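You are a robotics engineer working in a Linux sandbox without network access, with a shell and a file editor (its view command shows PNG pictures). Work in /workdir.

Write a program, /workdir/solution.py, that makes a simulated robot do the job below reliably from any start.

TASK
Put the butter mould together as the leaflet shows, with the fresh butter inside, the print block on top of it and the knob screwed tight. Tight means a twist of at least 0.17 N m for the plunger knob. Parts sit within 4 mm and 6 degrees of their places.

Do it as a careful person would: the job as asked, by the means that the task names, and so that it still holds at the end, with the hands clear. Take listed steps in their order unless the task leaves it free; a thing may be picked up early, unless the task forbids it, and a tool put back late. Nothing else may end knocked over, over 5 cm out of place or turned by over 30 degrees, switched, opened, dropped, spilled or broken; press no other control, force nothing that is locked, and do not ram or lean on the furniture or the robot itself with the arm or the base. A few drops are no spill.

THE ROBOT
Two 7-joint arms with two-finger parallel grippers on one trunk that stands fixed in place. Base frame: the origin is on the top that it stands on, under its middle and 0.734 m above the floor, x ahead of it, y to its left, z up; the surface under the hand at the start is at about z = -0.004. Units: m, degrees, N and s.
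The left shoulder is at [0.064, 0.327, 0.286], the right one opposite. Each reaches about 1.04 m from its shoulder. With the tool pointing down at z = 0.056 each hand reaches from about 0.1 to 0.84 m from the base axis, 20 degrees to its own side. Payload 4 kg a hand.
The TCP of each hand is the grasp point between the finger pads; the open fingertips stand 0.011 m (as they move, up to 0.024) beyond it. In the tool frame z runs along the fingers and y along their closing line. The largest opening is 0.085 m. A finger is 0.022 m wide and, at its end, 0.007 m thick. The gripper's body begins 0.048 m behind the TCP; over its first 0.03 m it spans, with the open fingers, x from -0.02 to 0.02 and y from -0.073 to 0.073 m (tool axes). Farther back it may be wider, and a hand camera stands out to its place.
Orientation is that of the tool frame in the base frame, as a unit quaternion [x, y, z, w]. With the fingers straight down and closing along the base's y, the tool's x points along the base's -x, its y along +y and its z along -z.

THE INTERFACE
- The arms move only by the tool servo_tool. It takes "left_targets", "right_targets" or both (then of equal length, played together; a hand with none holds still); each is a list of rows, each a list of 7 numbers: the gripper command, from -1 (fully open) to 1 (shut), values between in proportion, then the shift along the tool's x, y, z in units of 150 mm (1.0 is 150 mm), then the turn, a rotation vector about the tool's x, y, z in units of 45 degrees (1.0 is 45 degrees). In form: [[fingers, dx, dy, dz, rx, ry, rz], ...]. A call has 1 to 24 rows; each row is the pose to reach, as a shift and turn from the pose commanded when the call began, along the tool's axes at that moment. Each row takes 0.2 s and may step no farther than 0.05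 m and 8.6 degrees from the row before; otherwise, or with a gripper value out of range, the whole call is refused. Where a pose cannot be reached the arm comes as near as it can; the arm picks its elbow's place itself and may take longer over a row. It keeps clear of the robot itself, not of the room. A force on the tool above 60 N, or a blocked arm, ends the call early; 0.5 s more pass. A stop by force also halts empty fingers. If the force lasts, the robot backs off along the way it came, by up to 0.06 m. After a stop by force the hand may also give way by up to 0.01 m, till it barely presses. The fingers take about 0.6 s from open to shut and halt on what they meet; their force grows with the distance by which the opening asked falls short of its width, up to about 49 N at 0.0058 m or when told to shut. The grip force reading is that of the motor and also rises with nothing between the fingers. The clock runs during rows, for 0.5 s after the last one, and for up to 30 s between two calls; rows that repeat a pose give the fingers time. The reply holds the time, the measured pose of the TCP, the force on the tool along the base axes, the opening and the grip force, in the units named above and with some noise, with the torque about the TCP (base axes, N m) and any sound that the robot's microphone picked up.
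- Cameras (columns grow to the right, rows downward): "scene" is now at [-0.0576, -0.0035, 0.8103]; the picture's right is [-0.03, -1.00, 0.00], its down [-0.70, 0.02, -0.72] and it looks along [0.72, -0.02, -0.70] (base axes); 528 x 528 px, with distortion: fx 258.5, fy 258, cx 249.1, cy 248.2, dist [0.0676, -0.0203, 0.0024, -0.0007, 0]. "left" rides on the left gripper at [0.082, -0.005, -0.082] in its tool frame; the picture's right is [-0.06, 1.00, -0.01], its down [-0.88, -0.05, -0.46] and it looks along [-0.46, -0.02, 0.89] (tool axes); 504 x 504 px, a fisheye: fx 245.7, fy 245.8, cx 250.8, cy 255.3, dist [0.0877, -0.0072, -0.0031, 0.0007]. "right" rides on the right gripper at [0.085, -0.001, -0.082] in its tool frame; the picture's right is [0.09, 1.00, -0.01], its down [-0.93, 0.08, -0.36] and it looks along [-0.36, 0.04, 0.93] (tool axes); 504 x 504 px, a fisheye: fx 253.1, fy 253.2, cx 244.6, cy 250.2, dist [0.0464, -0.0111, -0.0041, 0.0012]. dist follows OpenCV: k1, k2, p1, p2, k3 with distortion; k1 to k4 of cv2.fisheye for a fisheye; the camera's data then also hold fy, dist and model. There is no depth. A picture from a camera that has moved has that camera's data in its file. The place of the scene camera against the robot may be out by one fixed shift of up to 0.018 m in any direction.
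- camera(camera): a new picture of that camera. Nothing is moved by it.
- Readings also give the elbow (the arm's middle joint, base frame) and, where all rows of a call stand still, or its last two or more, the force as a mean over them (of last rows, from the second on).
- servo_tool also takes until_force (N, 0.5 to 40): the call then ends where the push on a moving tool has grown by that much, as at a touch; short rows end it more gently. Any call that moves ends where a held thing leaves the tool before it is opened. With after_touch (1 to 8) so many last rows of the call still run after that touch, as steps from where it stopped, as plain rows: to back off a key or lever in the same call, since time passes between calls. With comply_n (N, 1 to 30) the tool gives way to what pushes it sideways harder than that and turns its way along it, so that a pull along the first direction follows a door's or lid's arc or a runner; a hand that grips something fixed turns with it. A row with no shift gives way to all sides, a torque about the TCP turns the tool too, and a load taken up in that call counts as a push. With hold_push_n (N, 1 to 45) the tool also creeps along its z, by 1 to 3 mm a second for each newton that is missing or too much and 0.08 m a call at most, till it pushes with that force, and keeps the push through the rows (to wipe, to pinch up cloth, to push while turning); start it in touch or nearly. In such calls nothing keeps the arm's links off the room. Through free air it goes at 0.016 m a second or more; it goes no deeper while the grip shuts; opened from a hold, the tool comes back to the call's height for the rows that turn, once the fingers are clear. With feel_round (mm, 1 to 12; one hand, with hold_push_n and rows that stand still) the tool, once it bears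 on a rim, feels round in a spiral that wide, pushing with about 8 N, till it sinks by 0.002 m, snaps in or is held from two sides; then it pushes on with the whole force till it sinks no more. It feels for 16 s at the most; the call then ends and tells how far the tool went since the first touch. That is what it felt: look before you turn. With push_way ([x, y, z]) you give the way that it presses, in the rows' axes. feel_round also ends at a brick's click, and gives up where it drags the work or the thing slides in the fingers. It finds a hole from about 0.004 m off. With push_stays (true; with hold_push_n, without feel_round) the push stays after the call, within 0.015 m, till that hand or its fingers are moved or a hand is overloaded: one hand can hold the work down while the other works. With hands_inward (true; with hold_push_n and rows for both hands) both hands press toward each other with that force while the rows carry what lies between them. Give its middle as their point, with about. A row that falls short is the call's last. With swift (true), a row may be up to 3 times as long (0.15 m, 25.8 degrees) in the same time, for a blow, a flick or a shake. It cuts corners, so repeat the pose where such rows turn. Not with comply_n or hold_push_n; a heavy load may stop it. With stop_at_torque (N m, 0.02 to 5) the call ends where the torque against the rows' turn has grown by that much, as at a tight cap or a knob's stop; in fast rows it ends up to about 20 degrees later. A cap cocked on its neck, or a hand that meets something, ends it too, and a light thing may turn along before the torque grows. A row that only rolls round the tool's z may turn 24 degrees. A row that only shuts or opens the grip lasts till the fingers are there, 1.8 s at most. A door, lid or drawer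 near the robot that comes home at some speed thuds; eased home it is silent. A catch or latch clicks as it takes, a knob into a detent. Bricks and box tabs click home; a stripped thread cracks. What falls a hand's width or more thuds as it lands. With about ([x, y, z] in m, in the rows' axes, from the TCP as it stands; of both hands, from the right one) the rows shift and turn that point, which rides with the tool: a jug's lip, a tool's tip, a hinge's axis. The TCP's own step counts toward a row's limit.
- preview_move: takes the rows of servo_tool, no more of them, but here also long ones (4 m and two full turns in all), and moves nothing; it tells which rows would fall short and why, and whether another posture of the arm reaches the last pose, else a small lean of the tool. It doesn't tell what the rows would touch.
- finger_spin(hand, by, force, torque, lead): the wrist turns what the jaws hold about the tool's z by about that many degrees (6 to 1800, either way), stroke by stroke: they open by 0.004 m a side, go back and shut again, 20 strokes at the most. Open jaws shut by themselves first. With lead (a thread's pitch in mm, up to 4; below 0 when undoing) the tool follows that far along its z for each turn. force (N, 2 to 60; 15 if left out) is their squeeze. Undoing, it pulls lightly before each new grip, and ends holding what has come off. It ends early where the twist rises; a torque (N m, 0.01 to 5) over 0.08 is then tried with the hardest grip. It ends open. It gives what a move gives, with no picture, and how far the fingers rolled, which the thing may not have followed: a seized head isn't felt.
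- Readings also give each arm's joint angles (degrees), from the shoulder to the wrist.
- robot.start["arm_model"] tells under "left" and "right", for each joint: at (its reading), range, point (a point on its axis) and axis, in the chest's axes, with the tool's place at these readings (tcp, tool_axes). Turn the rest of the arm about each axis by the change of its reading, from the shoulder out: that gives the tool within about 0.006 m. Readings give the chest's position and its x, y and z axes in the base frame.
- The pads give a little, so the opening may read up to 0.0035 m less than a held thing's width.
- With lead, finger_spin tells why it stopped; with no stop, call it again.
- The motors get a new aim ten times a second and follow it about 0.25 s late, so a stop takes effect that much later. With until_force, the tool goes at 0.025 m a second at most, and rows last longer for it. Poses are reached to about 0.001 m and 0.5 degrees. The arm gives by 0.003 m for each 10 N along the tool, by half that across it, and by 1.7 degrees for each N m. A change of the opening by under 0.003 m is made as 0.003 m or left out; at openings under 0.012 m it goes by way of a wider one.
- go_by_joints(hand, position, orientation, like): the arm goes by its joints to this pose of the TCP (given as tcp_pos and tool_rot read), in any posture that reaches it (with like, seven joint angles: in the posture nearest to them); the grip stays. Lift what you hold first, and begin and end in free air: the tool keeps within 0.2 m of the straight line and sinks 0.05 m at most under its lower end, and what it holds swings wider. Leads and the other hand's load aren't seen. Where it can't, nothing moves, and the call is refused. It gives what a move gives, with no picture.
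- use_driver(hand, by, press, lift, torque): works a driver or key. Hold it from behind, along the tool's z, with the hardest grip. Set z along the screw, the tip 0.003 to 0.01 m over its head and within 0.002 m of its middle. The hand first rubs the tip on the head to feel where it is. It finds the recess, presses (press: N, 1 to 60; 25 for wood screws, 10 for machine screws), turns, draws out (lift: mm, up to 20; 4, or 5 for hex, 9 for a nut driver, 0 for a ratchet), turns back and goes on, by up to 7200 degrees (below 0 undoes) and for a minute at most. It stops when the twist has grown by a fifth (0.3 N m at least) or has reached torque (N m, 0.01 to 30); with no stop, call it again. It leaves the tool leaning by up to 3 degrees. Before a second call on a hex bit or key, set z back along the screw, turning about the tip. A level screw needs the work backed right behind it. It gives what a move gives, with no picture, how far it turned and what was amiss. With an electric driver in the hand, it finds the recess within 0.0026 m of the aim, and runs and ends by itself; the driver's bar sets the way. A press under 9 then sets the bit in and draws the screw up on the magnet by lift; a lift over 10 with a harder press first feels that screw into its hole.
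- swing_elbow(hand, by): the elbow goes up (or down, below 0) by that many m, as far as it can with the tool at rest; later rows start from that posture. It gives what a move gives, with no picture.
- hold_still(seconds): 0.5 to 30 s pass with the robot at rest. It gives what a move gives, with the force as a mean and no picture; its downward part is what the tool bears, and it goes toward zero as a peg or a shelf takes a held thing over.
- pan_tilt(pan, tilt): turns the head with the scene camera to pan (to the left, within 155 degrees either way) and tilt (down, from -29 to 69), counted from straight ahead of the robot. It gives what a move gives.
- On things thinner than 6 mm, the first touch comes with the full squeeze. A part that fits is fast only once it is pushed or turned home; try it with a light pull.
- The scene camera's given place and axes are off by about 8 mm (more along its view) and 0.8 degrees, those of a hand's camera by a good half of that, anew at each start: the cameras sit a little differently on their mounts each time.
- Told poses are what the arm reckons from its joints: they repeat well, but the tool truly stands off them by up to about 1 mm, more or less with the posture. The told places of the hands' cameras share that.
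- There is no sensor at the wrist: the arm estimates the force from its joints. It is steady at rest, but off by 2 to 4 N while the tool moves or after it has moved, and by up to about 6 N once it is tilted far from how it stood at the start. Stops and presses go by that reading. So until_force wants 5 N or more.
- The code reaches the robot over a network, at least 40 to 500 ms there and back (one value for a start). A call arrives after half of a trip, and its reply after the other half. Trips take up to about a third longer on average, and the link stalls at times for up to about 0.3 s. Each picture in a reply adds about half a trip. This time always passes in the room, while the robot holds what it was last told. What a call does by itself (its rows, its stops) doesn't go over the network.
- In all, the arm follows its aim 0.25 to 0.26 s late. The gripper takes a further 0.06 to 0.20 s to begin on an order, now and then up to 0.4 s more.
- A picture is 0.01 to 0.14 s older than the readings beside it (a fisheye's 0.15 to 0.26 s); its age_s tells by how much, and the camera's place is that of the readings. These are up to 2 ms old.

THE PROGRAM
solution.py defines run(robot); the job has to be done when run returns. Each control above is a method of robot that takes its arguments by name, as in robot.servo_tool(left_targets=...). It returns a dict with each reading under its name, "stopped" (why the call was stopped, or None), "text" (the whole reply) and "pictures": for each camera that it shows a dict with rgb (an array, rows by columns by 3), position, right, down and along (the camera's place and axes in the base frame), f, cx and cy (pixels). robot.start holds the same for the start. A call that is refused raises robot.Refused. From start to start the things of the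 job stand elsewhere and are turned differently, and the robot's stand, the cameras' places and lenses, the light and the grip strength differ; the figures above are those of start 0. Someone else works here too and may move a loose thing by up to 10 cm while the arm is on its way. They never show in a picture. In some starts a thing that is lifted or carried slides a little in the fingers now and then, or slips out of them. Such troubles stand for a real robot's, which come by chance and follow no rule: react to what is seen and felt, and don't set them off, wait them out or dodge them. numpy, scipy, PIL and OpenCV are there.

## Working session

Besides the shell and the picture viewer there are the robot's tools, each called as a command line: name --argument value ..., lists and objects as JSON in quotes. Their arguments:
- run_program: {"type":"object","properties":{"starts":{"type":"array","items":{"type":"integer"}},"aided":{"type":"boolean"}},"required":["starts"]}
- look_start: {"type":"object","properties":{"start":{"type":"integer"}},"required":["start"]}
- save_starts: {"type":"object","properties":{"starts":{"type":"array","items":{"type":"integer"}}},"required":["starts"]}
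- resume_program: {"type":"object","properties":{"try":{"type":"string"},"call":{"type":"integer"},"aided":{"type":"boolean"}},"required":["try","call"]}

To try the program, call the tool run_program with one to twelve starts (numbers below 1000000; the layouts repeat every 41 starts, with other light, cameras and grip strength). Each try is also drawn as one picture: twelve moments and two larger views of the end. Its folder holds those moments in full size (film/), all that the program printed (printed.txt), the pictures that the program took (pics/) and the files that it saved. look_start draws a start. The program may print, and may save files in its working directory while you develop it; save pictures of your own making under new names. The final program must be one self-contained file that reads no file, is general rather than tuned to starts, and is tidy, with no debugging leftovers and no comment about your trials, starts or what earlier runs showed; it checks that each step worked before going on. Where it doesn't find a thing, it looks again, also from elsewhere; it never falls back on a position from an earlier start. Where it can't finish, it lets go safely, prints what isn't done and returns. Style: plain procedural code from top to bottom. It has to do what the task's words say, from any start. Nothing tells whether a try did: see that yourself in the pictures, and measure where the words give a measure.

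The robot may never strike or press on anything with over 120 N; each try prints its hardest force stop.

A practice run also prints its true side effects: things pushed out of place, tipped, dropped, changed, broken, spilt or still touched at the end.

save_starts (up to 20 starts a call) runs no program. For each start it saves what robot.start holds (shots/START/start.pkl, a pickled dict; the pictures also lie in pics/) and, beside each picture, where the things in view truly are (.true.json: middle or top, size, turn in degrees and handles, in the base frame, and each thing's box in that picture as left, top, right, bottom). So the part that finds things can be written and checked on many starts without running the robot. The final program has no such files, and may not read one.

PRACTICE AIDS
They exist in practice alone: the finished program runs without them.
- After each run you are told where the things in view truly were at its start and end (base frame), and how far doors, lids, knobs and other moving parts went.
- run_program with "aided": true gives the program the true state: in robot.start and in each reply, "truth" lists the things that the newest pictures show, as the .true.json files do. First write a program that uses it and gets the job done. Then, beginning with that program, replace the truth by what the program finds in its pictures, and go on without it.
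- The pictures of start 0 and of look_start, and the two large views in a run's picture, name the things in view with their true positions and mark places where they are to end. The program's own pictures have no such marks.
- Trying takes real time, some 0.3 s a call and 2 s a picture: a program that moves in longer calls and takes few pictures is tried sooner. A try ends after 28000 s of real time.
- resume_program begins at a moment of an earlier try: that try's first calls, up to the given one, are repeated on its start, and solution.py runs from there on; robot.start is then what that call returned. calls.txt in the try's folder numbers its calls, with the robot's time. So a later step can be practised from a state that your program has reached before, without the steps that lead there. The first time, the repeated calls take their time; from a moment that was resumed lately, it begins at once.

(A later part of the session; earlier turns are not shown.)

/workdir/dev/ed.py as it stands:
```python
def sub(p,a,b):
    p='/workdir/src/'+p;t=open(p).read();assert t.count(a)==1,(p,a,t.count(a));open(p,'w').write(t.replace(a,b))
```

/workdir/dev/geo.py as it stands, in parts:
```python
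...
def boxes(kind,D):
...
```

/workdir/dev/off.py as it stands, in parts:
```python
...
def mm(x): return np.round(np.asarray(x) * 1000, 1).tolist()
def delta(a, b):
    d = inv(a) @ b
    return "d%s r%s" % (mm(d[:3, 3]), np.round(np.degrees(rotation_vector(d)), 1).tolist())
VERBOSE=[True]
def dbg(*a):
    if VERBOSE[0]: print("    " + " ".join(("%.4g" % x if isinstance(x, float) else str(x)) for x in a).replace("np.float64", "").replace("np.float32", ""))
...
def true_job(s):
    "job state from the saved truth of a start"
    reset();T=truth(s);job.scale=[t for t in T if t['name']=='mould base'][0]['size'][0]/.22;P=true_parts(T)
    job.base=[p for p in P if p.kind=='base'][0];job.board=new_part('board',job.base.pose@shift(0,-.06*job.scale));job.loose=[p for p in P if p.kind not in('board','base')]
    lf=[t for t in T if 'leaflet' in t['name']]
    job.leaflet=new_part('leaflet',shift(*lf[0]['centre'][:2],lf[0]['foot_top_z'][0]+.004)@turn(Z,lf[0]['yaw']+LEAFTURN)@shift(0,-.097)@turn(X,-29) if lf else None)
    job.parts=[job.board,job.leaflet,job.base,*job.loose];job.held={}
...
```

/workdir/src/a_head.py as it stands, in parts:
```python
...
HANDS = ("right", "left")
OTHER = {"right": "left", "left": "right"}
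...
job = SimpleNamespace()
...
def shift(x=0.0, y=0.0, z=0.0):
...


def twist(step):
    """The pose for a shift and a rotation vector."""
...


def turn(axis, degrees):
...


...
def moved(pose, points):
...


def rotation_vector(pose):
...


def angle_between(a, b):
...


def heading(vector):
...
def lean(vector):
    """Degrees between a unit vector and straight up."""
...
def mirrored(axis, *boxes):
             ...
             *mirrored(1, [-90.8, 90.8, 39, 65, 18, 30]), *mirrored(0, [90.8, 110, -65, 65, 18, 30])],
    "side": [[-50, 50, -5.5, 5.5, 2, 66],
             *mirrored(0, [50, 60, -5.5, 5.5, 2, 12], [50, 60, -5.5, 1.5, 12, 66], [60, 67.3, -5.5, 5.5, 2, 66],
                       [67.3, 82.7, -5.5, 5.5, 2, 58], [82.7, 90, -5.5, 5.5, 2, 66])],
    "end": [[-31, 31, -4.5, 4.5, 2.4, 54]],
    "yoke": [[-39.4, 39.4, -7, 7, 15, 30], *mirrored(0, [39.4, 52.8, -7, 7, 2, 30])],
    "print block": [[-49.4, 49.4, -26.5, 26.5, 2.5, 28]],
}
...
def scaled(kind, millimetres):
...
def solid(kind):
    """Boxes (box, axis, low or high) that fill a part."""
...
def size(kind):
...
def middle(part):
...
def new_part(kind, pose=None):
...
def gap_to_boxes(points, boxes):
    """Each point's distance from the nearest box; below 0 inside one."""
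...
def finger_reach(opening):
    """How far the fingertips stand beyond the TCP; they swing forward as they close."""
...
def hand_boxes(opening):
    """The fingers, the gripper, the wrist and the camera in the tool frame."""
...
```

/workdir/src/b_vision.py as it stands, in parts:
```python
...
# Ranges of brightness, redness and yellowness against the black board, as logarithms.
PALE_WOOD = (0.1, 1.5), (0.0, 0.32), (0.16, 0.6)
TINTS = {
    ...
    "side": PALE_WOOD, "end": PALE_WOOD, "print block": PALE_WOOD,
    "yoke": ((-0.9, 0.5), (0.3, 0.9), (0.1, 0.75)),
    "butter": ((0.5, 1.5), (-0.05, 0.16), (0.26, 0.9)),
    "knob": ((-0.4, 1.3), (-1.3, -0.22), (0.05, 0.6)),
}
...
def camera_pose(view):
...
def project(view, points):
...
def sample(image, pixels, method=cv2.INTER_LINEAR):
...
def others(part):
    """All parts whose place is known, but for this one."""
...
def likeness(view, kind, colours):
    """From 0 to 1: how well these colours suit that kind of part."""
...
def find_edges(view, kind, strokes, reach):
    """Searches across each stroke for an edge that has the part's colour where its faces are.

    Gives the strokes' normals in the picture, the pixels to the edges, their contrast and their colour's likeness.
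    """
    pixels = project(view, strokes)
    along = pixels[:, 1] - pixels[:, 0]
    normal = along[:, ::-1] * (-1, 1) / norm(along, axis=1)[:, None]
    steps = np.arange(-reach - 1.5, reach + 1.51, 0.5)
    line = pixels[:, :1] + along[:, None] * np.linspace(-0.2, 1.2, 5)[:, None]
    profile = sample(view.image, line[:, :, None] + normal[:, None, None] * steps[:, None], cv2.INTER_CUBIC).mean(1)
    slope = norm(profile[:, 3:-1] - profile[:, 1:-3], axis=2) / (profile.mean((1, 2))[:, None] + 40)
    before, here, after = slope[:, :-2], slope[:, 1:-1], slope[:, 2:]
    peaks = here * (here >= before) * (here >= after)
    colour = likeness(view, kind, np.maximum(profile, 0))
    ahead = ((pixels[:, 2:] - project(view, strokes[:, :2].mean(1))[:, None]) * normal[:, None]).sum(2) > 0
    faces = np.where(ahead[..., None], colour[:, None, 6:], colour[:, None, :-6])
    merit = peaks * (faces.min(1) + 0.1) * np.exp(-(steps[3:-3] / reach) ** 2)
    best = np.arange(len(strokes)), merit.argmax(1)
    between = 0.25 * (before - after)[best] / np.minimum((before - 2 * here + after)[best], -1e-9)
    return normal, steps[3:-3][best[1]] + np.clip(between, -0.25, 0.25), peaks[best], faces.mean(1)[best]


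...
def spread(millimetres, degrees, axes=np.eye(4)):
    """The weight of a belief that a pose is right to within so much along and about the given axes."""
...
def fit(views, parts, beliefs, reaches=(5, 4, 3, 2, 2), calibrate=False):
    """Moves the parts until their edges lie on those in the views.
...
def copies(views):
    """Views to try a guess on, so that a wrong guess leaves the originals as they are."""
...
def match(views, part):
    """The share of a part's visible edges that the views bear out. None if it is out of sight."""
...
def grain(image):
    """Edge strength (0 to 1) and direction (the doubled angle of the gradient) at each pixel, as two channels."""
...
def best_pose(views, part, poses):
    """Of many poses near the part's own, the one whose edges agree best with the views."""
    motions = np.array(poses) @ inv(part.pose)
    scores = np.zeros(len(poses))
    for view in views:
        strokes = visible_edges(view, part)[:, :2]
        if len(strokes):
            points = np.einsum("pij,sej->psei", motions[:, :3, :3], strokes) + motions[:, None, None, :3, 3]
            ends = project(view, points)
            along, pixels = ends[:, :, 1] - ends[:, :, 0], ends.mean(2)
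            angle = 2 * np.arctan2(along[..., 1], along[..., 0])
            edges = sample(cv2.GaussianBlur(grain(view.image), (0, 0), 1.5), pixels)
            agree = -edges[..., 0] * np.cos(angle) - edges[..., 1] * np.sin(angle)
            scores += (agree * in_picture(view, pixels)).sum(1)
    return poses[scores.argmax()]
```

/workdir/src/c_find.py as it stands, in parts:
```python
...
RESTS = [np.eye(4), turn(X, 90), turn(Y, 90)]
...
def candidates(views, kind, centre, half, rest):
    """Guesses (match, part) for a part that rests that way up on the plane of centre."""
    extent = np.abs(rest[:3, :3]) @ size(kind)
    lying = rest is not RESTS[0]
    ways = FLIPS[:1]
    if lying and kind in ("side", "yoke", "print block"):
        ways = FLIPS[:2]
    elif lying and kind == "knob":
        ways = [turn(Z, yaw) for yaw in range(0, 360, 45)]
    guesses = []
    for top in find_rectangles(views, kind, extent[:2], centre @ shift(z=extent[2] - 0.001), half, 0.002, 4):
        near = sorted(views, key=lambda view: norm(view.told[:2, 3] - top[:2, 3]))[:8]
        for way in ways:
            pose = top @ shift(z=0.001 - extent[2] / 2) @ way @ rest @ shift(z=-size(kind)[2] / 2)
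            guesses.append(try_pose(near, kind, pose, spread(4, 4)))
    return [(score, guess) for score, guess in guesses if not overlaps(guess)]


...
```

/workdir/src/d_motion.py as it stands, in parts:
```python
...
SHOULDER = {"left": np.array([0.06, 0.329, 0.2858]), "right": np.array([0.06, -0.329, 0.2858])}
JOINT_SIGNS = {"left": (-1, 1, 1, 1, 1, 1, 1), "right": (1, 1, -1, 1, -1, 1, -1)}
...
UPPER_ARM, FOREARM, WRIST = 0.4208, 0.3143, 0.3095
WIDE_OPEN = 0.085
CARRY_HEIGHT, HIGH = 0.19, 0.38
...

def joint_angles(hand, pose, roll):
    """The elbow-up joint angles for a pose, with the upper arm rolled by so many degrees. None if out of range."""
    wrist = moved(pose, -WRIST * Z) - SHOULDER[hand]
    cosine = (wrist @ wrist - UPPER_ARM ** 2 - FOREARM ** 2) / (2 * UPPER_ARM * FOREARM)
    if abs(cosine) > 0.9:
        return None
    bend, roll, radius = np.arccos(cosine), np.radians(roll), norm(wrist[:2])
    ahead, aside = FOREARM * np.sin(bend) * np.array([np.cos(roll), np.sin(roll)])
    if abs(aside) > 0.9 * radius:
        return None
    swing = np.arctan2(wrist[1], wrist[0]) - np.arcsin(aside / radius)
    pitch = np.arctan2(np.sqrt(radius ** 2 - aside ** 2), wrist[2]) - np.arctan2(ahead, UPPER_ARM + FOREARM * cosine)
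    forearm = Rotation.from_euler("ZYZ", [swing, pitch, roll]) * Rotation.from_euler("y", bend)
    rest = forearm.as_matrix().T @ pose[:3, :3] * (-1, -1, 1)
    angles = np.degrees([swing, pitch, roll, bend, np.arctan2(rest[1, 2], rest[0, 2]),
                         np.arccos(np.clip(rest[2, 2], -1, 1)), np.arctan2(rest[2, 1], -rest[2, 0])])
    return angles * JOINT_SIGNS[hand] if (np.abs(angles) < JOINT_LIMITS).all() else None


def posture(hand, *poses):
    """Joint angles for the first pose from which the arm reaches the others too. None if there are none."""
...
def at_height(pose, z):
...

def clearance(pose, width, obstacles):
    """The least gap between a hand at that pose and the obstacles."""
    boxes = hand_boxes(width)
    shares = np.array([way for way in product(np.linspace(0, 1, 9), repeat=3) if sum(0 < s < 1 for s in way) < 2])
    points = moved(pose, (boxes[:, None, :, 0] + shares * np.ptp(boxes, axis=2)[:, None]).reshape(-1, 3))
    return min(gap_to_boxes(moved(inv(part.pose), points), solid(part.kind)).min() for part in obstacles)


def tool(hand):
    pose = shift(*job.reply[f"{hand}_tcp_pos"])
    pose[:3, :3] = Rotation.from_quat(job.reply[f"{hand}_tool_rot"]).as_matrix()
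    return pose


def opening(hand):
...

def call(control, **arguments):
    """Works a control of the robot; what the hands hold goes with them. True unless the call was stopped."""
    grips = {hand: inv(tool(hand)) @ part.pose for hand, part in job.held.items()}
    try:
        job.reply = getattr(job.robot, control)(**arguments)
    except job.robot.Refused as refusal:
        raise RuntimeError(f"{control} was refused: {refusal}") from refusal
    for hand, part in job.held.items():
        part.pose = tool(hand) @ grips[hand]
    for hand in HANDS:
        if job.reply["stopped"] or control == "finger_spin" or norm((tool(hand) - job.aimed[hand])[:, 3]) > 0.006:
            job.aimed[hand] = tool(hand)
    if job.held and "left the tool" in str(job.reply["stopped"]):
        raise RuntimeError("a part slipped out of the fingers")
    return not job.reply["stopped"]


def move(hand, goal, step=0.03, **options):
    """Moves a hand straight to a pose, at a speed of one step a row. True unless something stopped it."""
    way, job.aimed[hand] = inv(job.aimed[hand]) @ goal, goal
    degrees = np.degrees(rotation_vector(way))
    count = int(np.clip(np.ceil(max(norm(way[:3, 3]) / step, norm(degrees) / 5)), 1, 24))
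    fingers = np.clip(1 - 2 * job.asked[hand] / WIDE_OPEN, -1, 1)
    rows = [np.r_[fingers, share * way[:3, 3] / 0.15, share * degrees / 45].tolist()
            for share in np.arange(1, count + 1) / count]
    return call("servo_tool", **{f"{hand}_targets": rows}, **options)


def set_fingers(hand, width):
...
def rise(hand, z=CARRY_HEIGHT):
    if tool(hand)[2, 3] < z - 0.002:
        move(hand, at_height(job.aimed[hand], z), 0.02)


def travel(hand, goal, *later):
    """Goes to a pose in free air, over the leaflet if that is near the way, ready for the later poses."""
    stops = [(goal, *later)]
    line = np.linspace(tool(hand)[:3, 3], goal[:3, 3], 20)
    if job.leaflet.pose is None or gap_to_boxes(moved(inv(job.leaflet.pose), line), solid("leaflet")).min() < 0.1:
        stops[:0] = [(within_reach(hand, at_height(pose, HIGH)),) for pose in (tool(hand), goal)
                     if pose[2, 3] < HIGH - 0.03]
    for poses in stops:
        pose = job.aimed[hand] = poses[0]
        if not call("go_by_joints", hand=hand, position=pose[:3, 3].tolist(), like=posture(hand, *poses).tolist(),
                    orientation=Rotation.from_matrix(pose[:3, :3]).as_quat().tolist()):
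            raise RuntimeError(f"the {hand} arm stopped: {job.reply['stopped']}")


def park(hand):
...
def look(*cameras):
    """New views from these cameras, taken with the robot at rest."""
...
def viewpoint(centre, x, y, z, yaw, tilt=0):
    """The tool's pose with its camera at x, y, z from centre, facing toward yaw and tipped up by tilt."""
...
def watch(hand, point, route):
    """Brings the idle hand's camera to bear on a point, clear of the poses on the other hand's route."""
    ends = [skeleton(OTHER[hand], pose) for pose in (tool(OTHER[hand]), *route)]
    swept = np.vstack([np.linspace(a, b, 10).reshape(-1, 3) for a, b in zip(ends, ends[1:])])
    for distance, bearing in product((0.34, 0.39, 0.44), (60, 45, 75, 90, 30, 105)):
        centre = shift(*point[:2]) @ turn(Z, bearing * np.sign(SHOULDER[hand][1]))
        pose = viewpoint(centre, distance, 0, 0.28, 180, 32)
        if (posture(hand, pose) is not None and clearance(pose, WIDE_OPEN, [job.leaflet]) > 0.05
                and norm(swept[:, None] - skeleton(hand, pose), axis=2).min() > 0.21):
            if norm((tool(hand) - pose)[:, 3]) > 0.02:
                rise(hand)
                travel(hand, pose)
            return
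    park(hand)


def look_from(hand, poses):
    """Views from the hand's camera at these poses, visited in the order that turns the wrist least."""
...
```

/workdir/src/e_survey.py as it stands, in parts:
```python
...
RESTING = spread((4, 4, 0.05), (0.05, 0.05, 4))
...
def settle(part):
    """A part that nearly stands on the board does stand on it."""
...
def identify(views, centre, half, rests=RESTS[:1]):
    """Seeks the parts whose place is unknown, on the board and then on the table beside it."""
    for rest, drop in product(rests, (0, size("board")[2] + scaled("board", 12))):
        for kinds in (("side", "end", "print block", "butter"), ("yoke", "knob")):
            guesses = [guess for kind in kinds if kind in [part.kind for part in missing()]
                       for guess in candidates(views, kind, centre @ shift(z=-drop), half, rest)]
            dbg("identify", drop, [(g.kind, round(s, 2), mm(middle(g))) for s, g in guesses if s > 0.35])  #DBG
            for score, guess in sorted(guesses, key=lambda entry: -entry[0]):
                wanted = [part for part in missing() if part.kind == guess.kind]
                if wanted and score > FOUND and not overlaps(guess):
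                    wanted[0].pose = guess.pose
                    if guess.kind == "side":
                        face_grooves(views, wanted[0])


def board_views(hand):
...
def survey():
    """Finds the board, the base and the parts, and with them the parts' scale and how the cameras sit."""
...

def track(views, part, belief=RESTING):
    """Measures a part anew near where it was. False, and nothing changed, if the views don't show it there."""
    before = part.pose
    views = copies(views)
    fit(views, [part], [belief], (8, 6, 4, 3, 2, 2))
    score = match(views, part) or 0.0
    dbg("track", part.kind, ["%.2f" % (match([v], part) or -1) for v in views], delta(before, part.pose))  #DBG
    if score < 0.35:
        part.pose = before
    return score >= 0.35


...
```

```bash
cd /workdir && python3 - <<'E'
import sys;sys.path.insert(0,'dev')
from ed import sub
sub('a_head.py','''    "side": [[-50, 50, -5.5, 5.5, 2, 66],
             *mirrored(0, [50, 60, -5.5, 5.5, 2, 12], [50, 60, -5.5, 1.5, 12, 66], [60, 67.3, -5.5, 5.5, 2, 66],
                       [67.3, 82.7, -5.5, 5.5, 2, 58], [82.7, 90, -5.5, 5.5, 2, 66])],
    "end": [[-31, 31, -4.5, 4.5, 2.4, 54]],
    "yoke": [[-39.4, 39.4, -7, 7, 15, 30], *mirrored(0, [39.4, 52.8, -7, 7, 2, 30])],
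    "print block": [[-49.4, 49.4, -26.5, 26.5, 2.5, 28]],''','''    "side": [[-49.8, 49.8, -5.5, 5.5, 1.8, 66],
             *mirrored(0, [49.8, 60.3, -5.5, 5.5, 1.8, 12], [49.8, 60.3, -5.5, 1.5, 12, 66],
                       [60.3, 67.3, -5.5, 5.5, 1.8, 66], [67.3, 82.7, -5.5, 5.5, 1.8, 58],
                       [82.7, 90, -5.5, 5.5, 1.8, 66])],
    "end": [[-31, 31, -4.5, 4.5, 2.1, 54]],
    "yoke": [[-39.4, 39.4, -7, 7, 15, 30], *mirrored(0, [39.4, 52.8, -7, 7, 1.6, 30])],
    "print block": [[-49.4, 49.4, -26.5, 26.5, 2.2, 28]],''')
sub('b_vision.py','''PALE_WOOD = (0.1, 1.5),''','''PALE_WOOD = (-0.2, 1.5),''')
sub('b_vision.py','''    "yoke": ((-0.9, 0.5), (0.3, 0.9), (0.1, 0.75)),
    "butter": ((0.5, 1.5), (-0.05, 0.16), (0.26, 0.9)),
    "knob": ((-0.4, 1.3), (-1.3, -0.22), (0.05, 0.6)),''','''    "yoke": ((-1.2, 0.6), (0.28, 0.9), (0.1, 0.85)),
    "butter": ((0.1, 1.5), (-0.05, 0.18), (0.24, 1.4)),
    "knob": ((-0.5, 1.3), (-1.3, -0.16), (0.05, 0.6)),''')
sub('b_vision.py','''    Gives the strokes' normals in the picture, the pixels to the edges, their contrast and their colour's likeness.
    """
    pixels = project(view, strokes)
    along = pixels[:, 1] - pixels[:, 0]
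    normal = along[:, ::-1] * (-1, 1) / norm(along, axis=1)[:, None]
''','''    Gives the strokes' normals in the picture, the way to the edges, their contrast and their colour's likeness.
    Ways count in pixels, but from close up in steps of about 0.8 mm.
    """
    pixels = project(view, strokes)
    ray = camera_pose(view)[:3, 3] - strokes.mean((0, 1))
    zoom = max(1, 0.2 / norm(ray))
    along = pixels[:, 1] - pixels[:, 0]
    normal = zoom * along[:, ::-1] * (-1, 1) / norm(along, axis=1)[:, None]
''')
sub('b_vision.py','''    colour = likeness(view, kind, np.maximum(profile, 0))
''','''    colour = likeness(view, kind, np.maximum(profile, 0))
    if lean(ray / norm(ray)) > 45:  # seen from low down, a top may glare as white as paper
        colour = np.maximum(colour, 0.8 * likeness(view, "leaflet", np.maximum(profile, 0)))
''')
sub('b_vision.py','''    return normal, steps[3:-3][best[1]] + np.clip(between, -0.25, 0.25), peaks[best], faces.mean(1)[best]''','''    miss = steps[3:-3][best[1]] + np.clip(between, -0.25, 0.25)
    return normal / zoom ** 2, miss, peaks[best], faces.mean(1)[best]''')
sub('b_vision.py','''            edges = sample(cv2.GaussianBlur(grain(view.image), (0, 0), 1.5), pixels)''','''            blur = 1.5 * max(1, 0.2 / norm(camera_pose(view)[:3, 3] - strokes.mean((0, 1))))
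            edges = sample(cv2.GaussianBlur(grain(view.image), (0, 0), blur), pixels) * blur''')
sub('c_find.py','''    if lying and kind in ("side", "yoke", "print block"):''','''    if kind == "side" or lying and kind in ("yoke", "print block"):''')

sub('d_motion.py','if abs(cosine) > 0.9:','if abs(cosine) > 0.93:')
t=open('src/d_motion.py').read()
sub('d_motion.py',t[t.index('def clearance('):t.index('def tool(hand)')],'''def above(hand, pose, z=CARRY_HEIGHT):
    """The pose at the carrying height, drawn toward the shoulder if the arm would be stretched too far."""
    raised = at_height(pose, z)
    wrist = moved(raised, -WRIST * Z) - SHOULDER[hand]
    farthest = np.sqrt(0.715 ** 2 - wrist[2] ** 2)
    return shift(*wrist[:2] * min(0, farthest / norm(wrist[:2]) - 1)) @ raised


def backed(pose, distance):
    """The tool's pose drawn upward along the faces of its pads."""
    way = Z - pose[2, 1] * pose[:3, 1]
    return shift(*distance * way / norm(way)) @ pose


def gap_between(pose, boxes, other_pose, other_boxes):
    """The least gap between two sets of boxes, judged by points along their edges."""
    def gap(pose, boxes, solids):
        points = boxes[:, None, :, 0] + EDGE_POINTS * np.ptp(boxes, axis=2)[:, None]
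        return gap_to_boxes(moved(pose, points.reshape(-1, 3)), solids).min()

    relative = inv(other_pose) @ pose
    return min(gap(relative, boxes, other_boxes), gap(inv(relative), other_boxes, boxes))


def is_clear(pose, boxes, obstacles, margin):
    nearest_first = sorted(obstacles, key=lambda part: norm((part.pose - pose)[:, 3]))
    return all(gap_between(pose, boxes, part.pose, solid(part.kind)) > margin for part in nearest_first)


''')
sub('d_motion.py','''

def joint_angles(''','''EDGE_POINTS = np.array([way for way in product(np.linspace(0, 1, 9), repeat=3) if sum(0 < s < 1 for s in way) < 2])


def joint_angles(''')
t=open('src/d_motion.py').read()
sub('d_motion.py',t[t.index('def call('):t.index('def move(')],'''def call(control, **arguments):
    """Works a control of the robot; a held part goes with its hand. True unless the call was stopped."""
    held = job.held
    in_hand = inv(tool(held.hand)) @ held.part.pose if held else None
    try:
        job.reply = getattr(job.robot, control)(**arguments)
    except job.robot.Refused as refusal:
        job.aimed = {hand: tool(hand) for hand in HANDS}
        raise RuntimeError(f"{control} was refused: {refusal}") from refusal
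    for hand in HANDS:
        if job.reply["stopped"] or control == "finger_spin" or norm((tool(hand) - job.aimed[hand])[:, 3]) > 0.006:
            job.aimed[hand] = tool(hand)
    if held:
        held.part.pose = tool(held.hand) @ in_hand
        if ("left the tool" in str(job.reply["stopped"]) or opening(held.hand) < held.width - 0.006
                or job.reply[f"{held.hand}_finger_force"] < 0.8):
            job.held, job.doubted = None, [held.part]
            raise RuntimeError(f"the {held.part.kind} slipped out of the fingers")
    return not job.reply["stopped"]


''')
sub('d_motion.py','''at_height(job.aimed[hand], z), 0.02)''','''above(hand, job.aimed[hand], z), 0.02)''')
sub('d_motion.py','''clearance(pose, WIDE_OPEN, [job.leaflet]) > 0.05''','''is_clear(pose, hand_boxes(WIDE_OPEN), [job.leaflet], 0.05)''')
sub('d_motion.py','''        pose = job.aimed[hand] = poses[0]
        if not call("go_by_joints", hand=hand, position=pose[:3, 3].tolist(), like=posture(hand, *poses).tolist(),
''','''        pose, angles = poses[0], posture(hand, *poses)
        if angles is None:
            raise RuntimeError(f"the {hand} hand can't reach {np.round(pose[:3, 3], 2)}")
        job.aimed[hand] = pose
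        if not call("go_by_joints", hand=hand, position=pose[:3, 3].tolist(), like=angles.tolist(),
''')
t=open('src/e_survey.py').read()
sub('e_survey.py',t[t.index('def track('):],'''def track(views, part, belief, least, guesses=()):
    """Measures a part anew near where it was. False, and nothing changed, if it matches by less than least."""
    before = part.pose
    starts = [(0.06, before, (2, 2, 2)), (0, before, (10, 8, 6, 4, 3, 2))]
    if guesses:
        starts.append((0, best_pose(views, part, guesses), (3, 2, 2, 2)))
    results = []
    for trust, start, reaches in starts:
        part.pose, tried = start, copies(views)
        fit(tried, [part], [belief], reaches)
        score = match(tried, part) or 0.0
        results.append((score + trust, score, part.pose))
    _, score, pose = max(results, key=lambda result: result[0])
    dbg("track", part.kind, " | ".join("%s%.2f %s" % ("*" if r[2] is pose else "", r[1], delta(before, r[2]) if r[2] is pose else "") for r in results))  #DBG
    part.pose = pose if score >= least else before
    return score >= least


def views_around(hand, centre, yaws):
    outward = heading(centre[:3, 3] - SHOULDER[hand])
    return look_from(hand, [viewpoint(centre @ turn(Z, outward + yaw), -0.12, 0, 0.29, 0) for yaw in yaws])


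def seek(part):
    """Finds a part whose place is in doubt: first from around that place, then from all over the board."""
    views = []
    if part.pose is not None:
        centre = at_height(shift(*middle(part)), job.board.pose[2, 3])
        hand = min(HANDS, key=lambda hand: norm(tool(hand)[:2, 3] - centre[:2, 3]))
        views = views_around(hand, centre, (45, 135, 225, 315))
        if track(views, part, spread(4, 4), 0.6):
            settle(part)
            return
        part.pose = None
        identify(views, centre, (0.24, 0.24), RESTS)
    if part.pose is None:
        identify(views + board_views("right") + board_views("left"), job.board.pose, (0.58, 0.36), RESTS)
    if part.pose is None:
        raise RuntimeError(f"a {part.kind} is not to be found")


''')
sub('e_survey.py','(0, size("board")[2] + scaled("board", 12))','(0, scaled("board", 12))')
sub('e_survey.py','''                    wanted[0].pose = guess.pose
''','''                    wanted[0].pose = guess.pose
                    settle(wanted[0])
''')
E
cat > src/f_job.py <<'E'
# ---------------------------------------------------------------- the mould

# The leaflet's steps: the kind of part, and its x, y, z (mm) and yaw on the base.
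SEATS = [("side", 0, -33, 18, 0), ("side", 0, 33, 18, 180), ("end", -55, 0, 30, 90), ("end", 55, 0, 30, 90),
         ("yoke", -75, 0, 61, 90), ("yoke", 75, 0, 61, 90), ("butter", 0, 0, 30, 0),
         ("print block", 0, 0, 70, 0), ("knob", 0, 0, 98, 0)]
# In mm: how far above its seat a part begins to go in, and how far above it the fingers may let go.
WAY_IN = {"side": 12, "end": 54, "yoke": 23, "butter": 54, "print block": 14, "knob": 12}
LET_GO = {"side": 4, "end": 10, "yoke": 6, "butter": 35, "print block": 6, "knob": 10.5}
THREAD_LENGTH, THREAD_PITCH = 8.5, 1.25
TIGHT = 0.35


def seated(*kinds):
    return [part for part in job.loose if part.seat and (not kinds or part.kind in kinds)]


def open_seats():
    return [seat for seat in SEATS if seat not in [part.seat for part in job.loose]]


def seat_pose(seat):
    """Where a part belongs; the ends and yokes follow the sides, which have some play, and the knob its stud."""
    kind, x, y, z, yaw = seat
    if kind == "knob" and seated("print block"):
        return seated("print block")[0].pose @ shift(z=size("print block")[2])
    frame, skew = job.base.pose, 0
    if kind in ("end", "yoke") and len(seated("side")) == 2:
        far, near = (moved(inv(frame) @ side.pose, size("side")[2] * Z)
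                     for side in sorted(seated("side"), key=lambda side: side.seat))
        frame, skew = frame @ shift(*(far + near)[:2] / 2), heading(near - far) - 90
    return frame @ shift(*scaled(kind, (x, y, z))) @ turn(Z, yaw + skew)


def nearest_turn(part, seat):
    """Of the poses in which a part fits its seat, the one turned least from its own."""
    place = seat_pose(seat)
    yaw = heading((inv(place) @ part.pose)[:, 0])
    return place @ turn(Z, {"side": 0, "knob": yaw}.get(part.kind, 180 * round(yaw / 180)))


def sits(part, seat):
    """Whether a part is in its seat; the knob may still stand up on the thread."""
    place = new_part(part.kind, nearest_turn(part, seat))
    off = middle(part) - middle(place)
    dbg("sits", seat, mm(off), delta(place.pose, part.pose))  #DBG
    if part.kind == "knob":
        return norm(off[:2]) < 0.004 and -0.003 < off[2] < 0.012 and angle_between(place.pose, part.pose) < 12
    return norm(off) < 0.003 and angle_between(place.pose, part.pose) < 4.5


def track_mould(views):
    """Measures the base anew, also if it was moved, and then the parts in it that guide others."""
    before, belief = job.base.pose, spread((3, 3, 0.05), (0.01, 0.01, 2))
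    if not track(views, job.base, belief, 0.6):
        steps = np.arange(-0.12, 0.121, 0.005)
        grid = [before @ shift(x, y) for x, y in product(steps, steps)]
        guesses = [best_pose(views, job.base, [pose @ turn(Z, yaw) for pose in grid]) for yaw in range(-45, 46, 3)]
        if not track(views, job.base, belief, 0.4, guesses):
            raise RuntimeError("the mould is not where it was")
    for part in seated():
        part.pose = job.base.pose @ inv(before) @ part.pose
    guides = seated("side", "print block")
    fit(views, [job.base, *guides], [belief] + [spread((0.5, 0.5, 0.01), (0.05, 0.05, 0.3))] * len(guides), (2, 2))
    dbg("guides", [delta(nearest_turn(p, p.seat), p.pose) for p in guides])  #DBG


# ---------------------------------------------------------------- choosing a grip

# In mm: the blocks of a part that the jaws may take, and how far the fingertips go over them.
CORES = {
    "side": [[-90, 90, -5.5, 5.5, 0, 66]],
    "end": [[-31, 31, -4.5, 4.5, 0, 54]],
    "yoke": [[-52.8, 52.8, -7, 7, 15, 30]],
    "butter": [[-48, 48, -25.5, 25.5, 0, 40]],
    "print block": [[-49.4, 49.4, -26.5, 26.5, 0, 28]],
    "knob": [[-17, 17, -17, 17, 17, 37], [-11, 11, -11, 11, -5, 17]],
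}
GRIP_DEPTH = {"side": 24, "end": 22, "yoke": 10.5, "butter": 15, "print block": 12.5, "knob": 23}


def grip_frames(kind):
    """Turns of a part's frame that put y along a line to close the jaws on, and z toward the hand."""
    lines = [turn(Z, yaw) for yaw in range(0, 180, 15)] if kind == "knob" else [np.eye(4), turn(Z, 90), turn(X, 90)]
    return [line @ turn(Y, face) @ turn(Z, flip) for line in lines for face in (0, 90, 180, 270) for flip in (0, 180)]


def grips(kind):
    """The ways to hold a part, each with the tool's pose in the part's frame.

    For more reach the hand may come at a yoke askew; the jaws then tip it into line.
    """
    for core, frame in product(scaled(kind, CORES[kind]).reshape(-1, 3, 2), grip_frames(kind)):
        length, width, height = norm(frame[:3, :3].T * np.ptp(core, axis=1), axis=1)
        if width > 0.07:
            continue
        can_place = frame[2, 2] > 0.9 and abs(width - size(kind)[1]) < 0.001
        offsets = (0,) if kind == "knob" else (0, 0.1, -0.1, 0.2, -0.2, 0.3, -0.3)
        leans = [(tilt, 0) for tilt in range(-48, 49, 12)] + [(0, 8), (0, -8), (0, 15), (0, -15)] * (kind == "yoke")
        for offset, share, (tilt, askew) in product(offsets, (1, 0.7), leans):
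            depth = share * min(scaled(kind, GRIP_DEPTH[kind]), height - 0.002)
            corner = 0.008 * np.cos(np.radians(tilt)) + 0.011 * abs(np.sin(np.radians(tilt)))
            pads = shift(*core.mean(1)) @ frame @ shift(offset * length, 0, height / 2 - depth + corner)
            pose, approach = (pads @ turn(Y, 180 + tilt) @ turn(X, roll) @ shift(z=0.008 - finger_reach(width))
                              for roll in (0, askew))
            cost = abs(offset) * (25 if kind == "butter" else 10) + 6 * (1 - share) + abs(tilt) / 20 + abs(askew) / 6
            yield SimpleNamespace(pose=pose, approach=approach, width=width, can_place=can_place, cost=cost)


def reach_cost(hand, pose):
    """How awkward it is for a hand to come down to a pose from the carrying height; infinite if it can't."""
    angles = posture(hand, pose, backed(pose, 0.04), above(hand, pose)) if lean(-pose[:3, 2]) < 55 else None
    if angles is None:
        return np.inf
    across = max(0, -pose[1, 3] * np.sign(SHOULDER[hand][1]))
    return lean(-pose[:3, 2]) / 20 + abs(angles[2]) / 30 + (angles[6] / 200) ** 2 + 4 * across


def ways_to_take(parts, choice, toward):
    """The ways to pick up one of the parts with one of the grips, easiest first."""
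    ways = []
    for grip, part, hand in product(choice, parts, HANDS):
        cost = grip.cost + reach_cost(hand, part.pose @ grip.approach) + 2 * norm(middle(part) - toward)
        if cost < np.inf:
            ways += [SimpleNamespace(cost=cost + extra, part=part, hand=hand, grip=grip, gape=grip.width + play)
                     for extra, play in ((0, min(0.024, WIDE_OPEN - grip.width)), (0.8, 0.008))]
    for way in sorted(ways, key=lambda way: way.cost):
        part, shut = way.part, hand_boxes(way.grip.width + 0.002)
        pose = part.pose @ way.grip.approach
        if (is_clear(part.pose @ way.grip.pose, shut, [part], 0) and is_clear(pose, shut, others(part), 0.001)
                and all(is_clear(backed(pose, up), hand_boxes(way.gape), others(part), 0.0015) for up in (0, 0.03))):
            yield way


def pose_at_seat(hand, part, grip_pose, width, seat):
    """The easiest pose of the tool with a part, held that way, in its seat. None if the hand doesn't fit there."""
    yaws = range(0, 360, {"side": 360, "knob": 30}.get(part.kind, 180))
    homes = sorted((seat_pose(seat) @ turn(Z, yaw) @ grip_pose for yaw in yaws), key=lambda home: reach_cost(hand, home))
    for home in homes:
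        highest = shift(z=scaled(part.kind, LET_GO[part.kind])) @ home
        if reach_cost(hand, home) < np.inf and can_open(highest, width, part):
            return home
    return None


def can_open(pose, width, part):
    return all(is_clear(pose, hand_boxes(width + play), others(part), 0.0005) for play in (0, 0.008))


# ---------------------------------------------------------------- taking and placing

def close_on(hand, part, grip):
    """Shuts the jaws on a part: hard on wood, and on the butter with a few newtons only."""
    set_fingers(hand, grip.width + 0.004)
    squeeze = 0.0025 if part.kind == "butter" else grip.width
    for _ in range(3):
        set_fingers(hand, grip.width - squeeze)
        force = job.reply[f"{hand}_finger_force"]
        dbg("grip", part.kind, mm(grip.width), mm(opening(hand)), force)  #DBG
        if force > 2.6:
            break
        set_fingers(hand, grip.width + 0.003)
        squeeze += (3.8 - force) / 2500
    if not (force > 2.6 and -0.0055 < opening(hand) - grip.width < 0.003):
        raise RuntimeError(f"the fingers missed the {part.kind}")
    off = inv(part.pose @ grip.approach) @ tool(hand)
    part.pose = tool(hand) @ inv(grip.pose @ twist([off[0, 3], 0, off[2, 3], 0, rotation_vector(off)[1], 0]))
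    job.held = SimpleNamespace(hand=hand, part=part, width=grip.width)


def let_go(hand):
    """Opens the jaws a little, draws the hand up clear of what they held, and opens them wide."""
    job.held = None
    set_fingers(hand, min(opening(hand) + 0.009, WIDE_OPEN))
    if tool(hand)[2, 3] < CARRY_HEIGHT - 0.01:
        move(hand, backed(job.aimed[hand], 0.04), 0.01)
    set_fingers(hand, WIDE_OPEN)


def track_held(views):
    """Measures how the held part lies between the pads, where it may have slid and turned."""
    hand, part = job.held.hand, job.held.part
    pads = tool(hand) @ shift(z=finger_reach(job.held.width) - 0.008)
    for step, least in ((1, 0.6), (2, 0.4)):
        slides = step * np.arange(-0.012, 0.0121, 0.002)
        turns = [turn(Y, pitch) @ inv(pads) @ part.pose for pitch in step * np.arange(-20, 21, 2.5)]
        guesses = [pads @ shift(x, 0, z) @ turned for x, z, turned in product(slides, slides, turns)]
        if track(views, part, spread((2, 0.4, 2), (0.1, 3, 0.2), pads), least, guesses):
            return
    raise RuntimeError(f"the {part.kind} is not in the fingers as it was")


def pick(way):
    hand, part, grip = way.hand, way.part, way.grip
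    dbg("pick", part.kind, hand, "cost %.2f" % way.cost, mm(middle(part)), delta(np.eye(4), grip.approach), way.gape)  #DBG
    job.doubted = [part]
    travel(hand, above(hand, part.pose @ grip.approach), part.pose @ grip.approach)
    for height in (0.04, 0.03):
        if not track(look(hand), part, RESTING, 0.5):
            raise RuntimeError(f"the {part.kind} is not where it was")
        job.asked[hand] = WIDE_OPEN if height > 0.03 else way.gape
        move(hand, backed(part.pose @ grip.approach, height))
    if not move(hand, part.pose @ grip.approach, 0.004, until_force=8):
        raise RuntimeError(f"the fingers met something on their way to the {part.kind}")
    close_on(hand, part, grip)
    move(hand, shift(z=0.02) @ job.aimed[hand], 0.007)
    rise(hand)


def aim(seat):
    """Looks at the held part and the mould with both hands; gives the tool's pose with that part in its seat."""
    views = look(*HANDS)
    track_mould(views)
    track_held(views)
    return nearest_turn(job.held.part, seat) @ inv(job.held.part.pose) @ tool(job.held.hand)


def lower_in(seat, nudge):
    """Lowers the held part into its seat as far as the fingers fit. False if it meets something before that."""
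    hand, part, width = job.held.hand, job.held.part, job.held.width
    home = shift(*job.base.pose[:3, :2] @ nudge / 1000) @ aim(seat)
    way_in, highest = scaled(part.kind, (WAY_IN[part.kind], LET_GO[part.kind]))
    stop = scaled("knob", THREAD_LENGTH - 0.5) if part.kind == "knob" else -0.0005
    while not can_open(shift(z=stop) @ home, width, part):
        stop += 0.0005
        if stop > highest:
            raise RuntimeError(f"the {part.kind} has slid so that the fingers are in the way")
    move(hand, shift(z=way_in + 0.003) @ home, 0.004)
    move(hand, shift(z=stop) @ home, 0.002, until_force=8)
    short = part.pose[2, 3] - seat_pose(seat)[2, 3]
    dbg("lowered", part.kind, "stop", mm(stop), "short", mm(short), delta(nearest_turn(part, seat), part.pose))  #DBG
    if short < min(stop + 0.003, highest + 0.0007):
        return True
    move(hand, shift(z=way_in + 0.008) @ home, 0.008)
    return False


def place(seat):
    hand, part = job.held.hand, job.held.part
    home = pose_at_seat(hand, part, inv(part.pose) @ tool(hand), job.held.width, seat)
    if home is None:
        raise RuntimeError(f"the {part.kind} can't be put in as it is held")
    travel(hand, above(hand, home, max(CARRY_HEIGHT, tool(hand)[2, 3])), home)
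    watch(OTHER[hand], seat_pose(seat)[:3, 3], [home])
    move(hand, shift(z=scaled(part.kind, WAY_IN[part.kind] + 8)) @ aim(seat), 0.02)
    nudges = (0, 0), (0, 0), (0.7, 0), (-0.7, 0), (0, 0.8), (0, -0.8), (1.4, 0), (-1.4, 0)
    if not any(lower_in(seat, nudge) for nudge in nudges):
        raise RuntimeError(f"the {part.kind} doesn't go in")
    let_go(hand)
    part.pose = shift(z=scaled("knob", THREAD_LENGTH) * (part.kind == "knob")) @ nearest_turn(part, seat)
    views = look(*HANDS)
    track_mould(views)
    if not (track(views, part, spread(1, 1), 0.5) and sits(part, seat)):
        raise RuntimeError(f"the {part.kind} doesn't seem to sit in its place")
    part.seat, job.doubted = seat, []
    rise(hand)


def set_down():
    """Sets the held part down on a free spot of the board, on the face that is turned away from the hand."""
    hand, part, width = job.held.hand, job.held.part, job.held.width
    grip = inv(part.pose) @ tool(hand)
    rest = inv(min(grip_frames(part.kind), key=lambda frame: frame[:, 2] @ grip[:, 2]))
    corners = moved(rest, np.array(list(product((-0.5, 0.5), (-0.5, 0.5), (0, 1)))) * size(part.kind))
    rest = shift(*-corners.mean(0)[:2], -corners[:, 2].min()) @ rest
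    spots = [job.board.pose @ shift(x, y) @ turn(Z, yaw) @ rest for x, y, yaw in
             product(np.arange(-0.33, 0.34, 0.03), np.arange(-0.11, 0.12, 0.0275), range(0, 360, 90))]
    spots = [(reach_cost(hand, spot @ grip) + 5 * abs(norm(spot[:2, 3] - SHOULDER[hand][:2]) - 0.5), spot)
             for spot in spots if (np.abs(moved(inv(job.board.pose) @ spot, solid(part.kind).transpose(0, 2, 1)))[..., :2]
                                   < size("board")[:2] / 2).all()]
    for margin, (cost, spot) in product((0.03, 0.015), sorted(spots, key=lambda entry: entry[0])):
        if (cost < np.inf and is_clear(shift(z=margin + 0.002) @ spot, solid(part.kind) + np.array(
                [[-margin, margin], [-margin, margin], [-margin, 0]]), others(part), 0) and can_open(spot @ grip, width, part)):
            park(OTHER[hand])
            rise(hand)
            travel(hand, above(hand, spot @ grip, max(CARRY_HEIGHT, tool(hand)[2, 3])), spot @ grip)
            move(hand, shift(z=0.03) @ spot @ grip, 0.02)
            move(hand, spot @ grip, 0.002, until_force=7)
            break
    else:
        raise RuntimeError(f"there is no room to put the {part.kind} down")
    let_go(hand)
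    rise(hand)


def fill(seat):
    kind, point = seat[0], seat_pose(seat)[:3, 3]
    parts = [part for part in job.loose if part.kind == kind and not part.seat]
    if all(part.pose is None for part in parts):
        seek(parts[0])
    parts = [part for part in parts if part.pose is not None]
    for way in ways_to_take(parts, [grip for grip in grips(kind) if grip.can_place], point):
        home = pose_at_seat(way.hand, way.part, way.grip.pose, way.grip.width, seat)
        if home is not None:
            watch(OTHER[way.hand], point, [way.part.pose @ way.grip.approach, home])
            pick(way)
            place(seat)
            return
    raise RuntimeError(f"no hand can take a {kind}")


def tighten():
    """Screws the knob down in half turns, centred on the stud anew for each, until it takes the twist."""
    knob, stud = seated("knob")[0], seat_pose(SEATS[-1])
    hand = min(HANDS, key=lambda hand: norm((tool(hand) - stud)[:, 3]))
    width, pitch = size("knob")[1], scaled("knob", THREAD_PITCH)
    centred = shift(*stud[:3, 3] + (scaled("knob", 17) + finger_reach(width)) * Z)
    starts = [centred @ turn(Z, yaw) @ turn(Y, 180) for yaw in range(0, 360, 10)]
    start = min((pose for pose in starts if reach_cost(hand, pose) < np.inf),
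                key=lambda pose: abs(posture(hand, pose)[6] * JOINT_SIGNS[hand][6] + 85))
    job.doubted = [knob]
    watch(OTHER[hand], stud[:3, 3], [start])
    travel(hand, above(hand, start), start)
    height = knob.pose[2, 3] - stud[2, 3]
    for _ in range(22):
        job.asked[hand] = width + 0.014
        move(hand, shift(z=max(height, 0)) @ start, 0.008)
        if not call("finger_spin", hand=hand, by=170, lead=float(1000 * pitch), torque=TIGHT):
            break
        height -= pitch * 170 / 360
    took_twist = "torque asked for" in str(job.reply["stopped"])
    let_go(hand)
    knob.pose = nearest_turn(knob, SEATS[-1])
    views = look(*HANDS)
    track_mould(views)
    down = track(views, knob, spread(1.5, 0.5), 0.5) and knob.pose[2, 3] - stud[2, 3] < 0.002
    if not (took_twist and down):
        raise RuntimeError("the knob is not tight yet")
    job.tight, job.doubted = True, []


# ---------------------------------------------------------------- the job

def stand_clear():
    """Puts down what is still held and lifts both hands clear of the work."""
    if job.held:
        job.doubted = [job.held.part]
        set_down()
    for hand in HANDS:
        if job.asked[hand] < WIDE_OPEN:
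            let_go(hand)
        rise(hand)


def settle_doubts():
    """Looks for the parts whose place is in doubt, and notes whether they sit in a seat."""
    while job.doubted:
        part = job.doubted.pop()
        part.seat = None
        seek(part)
        part.seat = next((seat for seat in open_seats() if seat[0] == part.kind and sits(part, seat)), None)


def run(robot):
    job.robot, job.reply, job.asked = robot, robot.start, dict.fromkeys(HANDS, WIDE_OPEN)
    job.aimed = {hand: tool(hand) for hand in HANDS}
    job.held, job.doubted, job.tight = None, [], False
    job.scale, job.mount = 0.97, dict.fromkeys((*HANDS, "scene"), np.eye(4))
    job.board, job.leaflet, job.base = new_part("board"), new_part("leaflet"), new_part("base")
    job.loose = [new_part(seat[0]) for seat in SEATS]
    job.parts = [job.board, job.leaflet, job.base, *job.loose]
    survey()
    for _ in range(4):
        try:
            stand_clear()
            settle_doubts()
            while open_seats():
                fill(open_seats()[0])
            tighten()
            break
        except RuntimeError as trouble:
            dbg("TROUBLE", trouble)  #DBG
            print(trouble)
    stand_clear()
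    for hand in HANDS:
        park(hand)
    print("done" if job.tight else f"not done: {open_seats()}")
E
cat > dev/t6.py <<'E'
"planner on all layouts"
from off import *
VERBOSE[0]=False
for s in [int(a) for a in sys.argv[1:]] or range(40):
    true_job(s);o='%2d '%s;t0=time.time();job.held=None
    for seat in SEATS:
        kind=seat[0];parts=[p for p in job.loose if p.kind==kind and not p.seat]
        for way in ways_to_take(parts,[g for g in grips(kind) if g.can_place],seat_pose(seat)[:3,3]):
            home=pose_at_seat(way.hand,way.part,way.grip.pose,way.grip.width,seat)
            if home is not None:
                g=way.grip;x=moved(g.pose,(finger_reach(g.width)-.008)*Z)[0]
                o+=' %s:%s'%(kind[:2],way.hand[0])+('t%d'%round(lean(-g.pose[:3,2])) if lean(-g.pose[:3,2])>1 else '')+('a%d'%round(angle_between(g.pose,g.approach)) if angle_between(g.pose,g.approach)>1 else '')+('o%d'%round(x*1000) if abs(x)>.002 else '')+('n' if way.gape-g.width<.01 else '')+('(%.1f)'%g.cost if g.cost else '')
                a=[round(posture(way.hand,p,above(way.hand,p))[2]) for p in(way.part.pose@g.approach,home)]
                if any(a): o+='r%d,%d'%tuple(a)
                way.part.pose=seat_pose(seat);way.part.seat=seat;break
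        else: o+=' %s:FAIL(%d)'%(kind,len(parts))
    print(o,'t%.1f'%(time.time()-t0))
E
(python3 dev/t6.py $(seq 0 19) > /tmp/a.txt 2>&1 &  python3 dev/t6.py $(seq 20 39) > /tmp/b.txt 2>&1; wait; cat /tmp/a.txt /tmp/b.txt)
```

```text
 0  si:r si:l en:r en:l yo:r yo:l bu:r pr:l kn:l t4.1
 1  si:l si:r en:r en:l yo:r yo:l bu:r pr:l kn:l t3.9
 2  si:r si:l en:r en:l yo:r yo:l bu:r pr:l kn:l t3.8
 3  si:r si:l en:r en:l yo:r yo:lt12(0.6) bu:r pr:r kn:l t4.0
 4  si:r si:l en:r en:l yo:r yo:l bu:r pr:l kn:lt24(1.2) t4.1
 5  si:l si:l en:r en:l yo:r yo:l bu:r pr:l kn:r t3.9
 6  si:r si:l en:r en:l yo:r yo:lt12o10(1.6) bu:r pr:r kn:l t4.0
 7  si:l si:l en:r en:l yo:l yo:l bu:r pr:r kn:l t4.2
 8  si:r si:l en:r en:l yo:l yo:l bu:r pr:l kn:l t4.1
 9  si:r si:l en:r en:l yo:r yo:l bu:r pr:r kn:l t4.0
10  si:r si:l en:r en:l yo:r yo:l bu:r pr:r kn:l t4.0
11  si:r si:l en:r en:l yo:l yo:l bu:l pr:r kn:l t4.2
12  si:l si:r en:r en:l yo:r yo:l bu:l pr:r kn:l t3.9
13  si:r si:l en:r en:l yo:r yo:l bu:r pr:r kn:lt12(0.6) t4.1
14  si:r si:l en:r en:l yo:r yo:l bu:r pr:l kn:l t3.9
15  si:r si:l en:r en:l yo:r yo:l bu:l pr:r kn:lt12(0.6) t3.9
16  si:r si:l en:r en:l yo:r yo:l bu:r pr:r kn:r t4.0
17  si:l si:l en:r en:l yo:r yo:l bu:l pr:r kn:l t3.9
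18  si:r si:l en:r en:l yo:l yo:l bu:r pr:r kn:l t4.0
19  si:l si:r en:r en:l yo:r yo:l bu:r pr:l kn:l t3.9
20  si:l si:l en:r en:l yo:r yo:lt12(0.6) bu:r pr:r kn:r t3.9
21  si:l si:r en:r en:l yo:r yo:l bu:r pr:r kn:l t3.9
22  si:r si:l en:r en:l yo:r yo:l bu:r pr:r kn:l t3.8
23  si:r si:l en:r en:l yo:r yo:l bu:r pr:l kn:l t3.8
24  si:r si:l en:r en:l yo:r yo:lt12(0.6) bu:r pr:r kn:l t4.1
25  si:l si:l en:r en:l yo:l yo:l bu:r pr:r kn:l t4.0
26  si:r si:l en:r en:l yo:r yo:l bu:l pr:r kn:l t3.9
27  si:r si:l en:r en:l yo:r yo:l bu:r pr:r kn:l t3.8
28  si:r si:l en:r en:l yo:r yo:l bu:r pr:r kn:lt24(1.2) t4.1
29  si:r si:l en:r en:l yo:r yo:l bu:r pr:l kn:l t4.0
30  si:r si:l en:r en:l yo:r yo:la8(1.3) bu:r pr:r kn:l t4.1
31  si:l si:r en:r en:l yo:r yo:l bu:r pr:r kn:l t3.9
32  si:l si:l en:r en:l yo:r yo:l bu:r pr:r kn:l t3.9
33  si:r si:l en:r en:l yo:r yo:l bu:r pr:r kn:l t3.9
34  si:l si:l en:r en:l yo:l yo:l bu:r pr:r kn:l t4.0
35  si:r si:l en:r en:l yo:r yo:l bu:r pr:r kn:l t3.8
36  si:r si:l en:r en:l yo:r yo:l bu:l pr:r kn:l t4.0
37  si:r si:l en:r en:l yo:r yo:l bu:l pr:r kn:l t4.0
38  si:r si:l en:r en:l yo:r yo:l bu:lt12n(0.6) pr:r kn:lt12(0.6) t3.9
39  si:l si:l en:r en:l(1.8) yo:l yo:lo10(1.0) bu:r pr:r kn:l t4.1
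```

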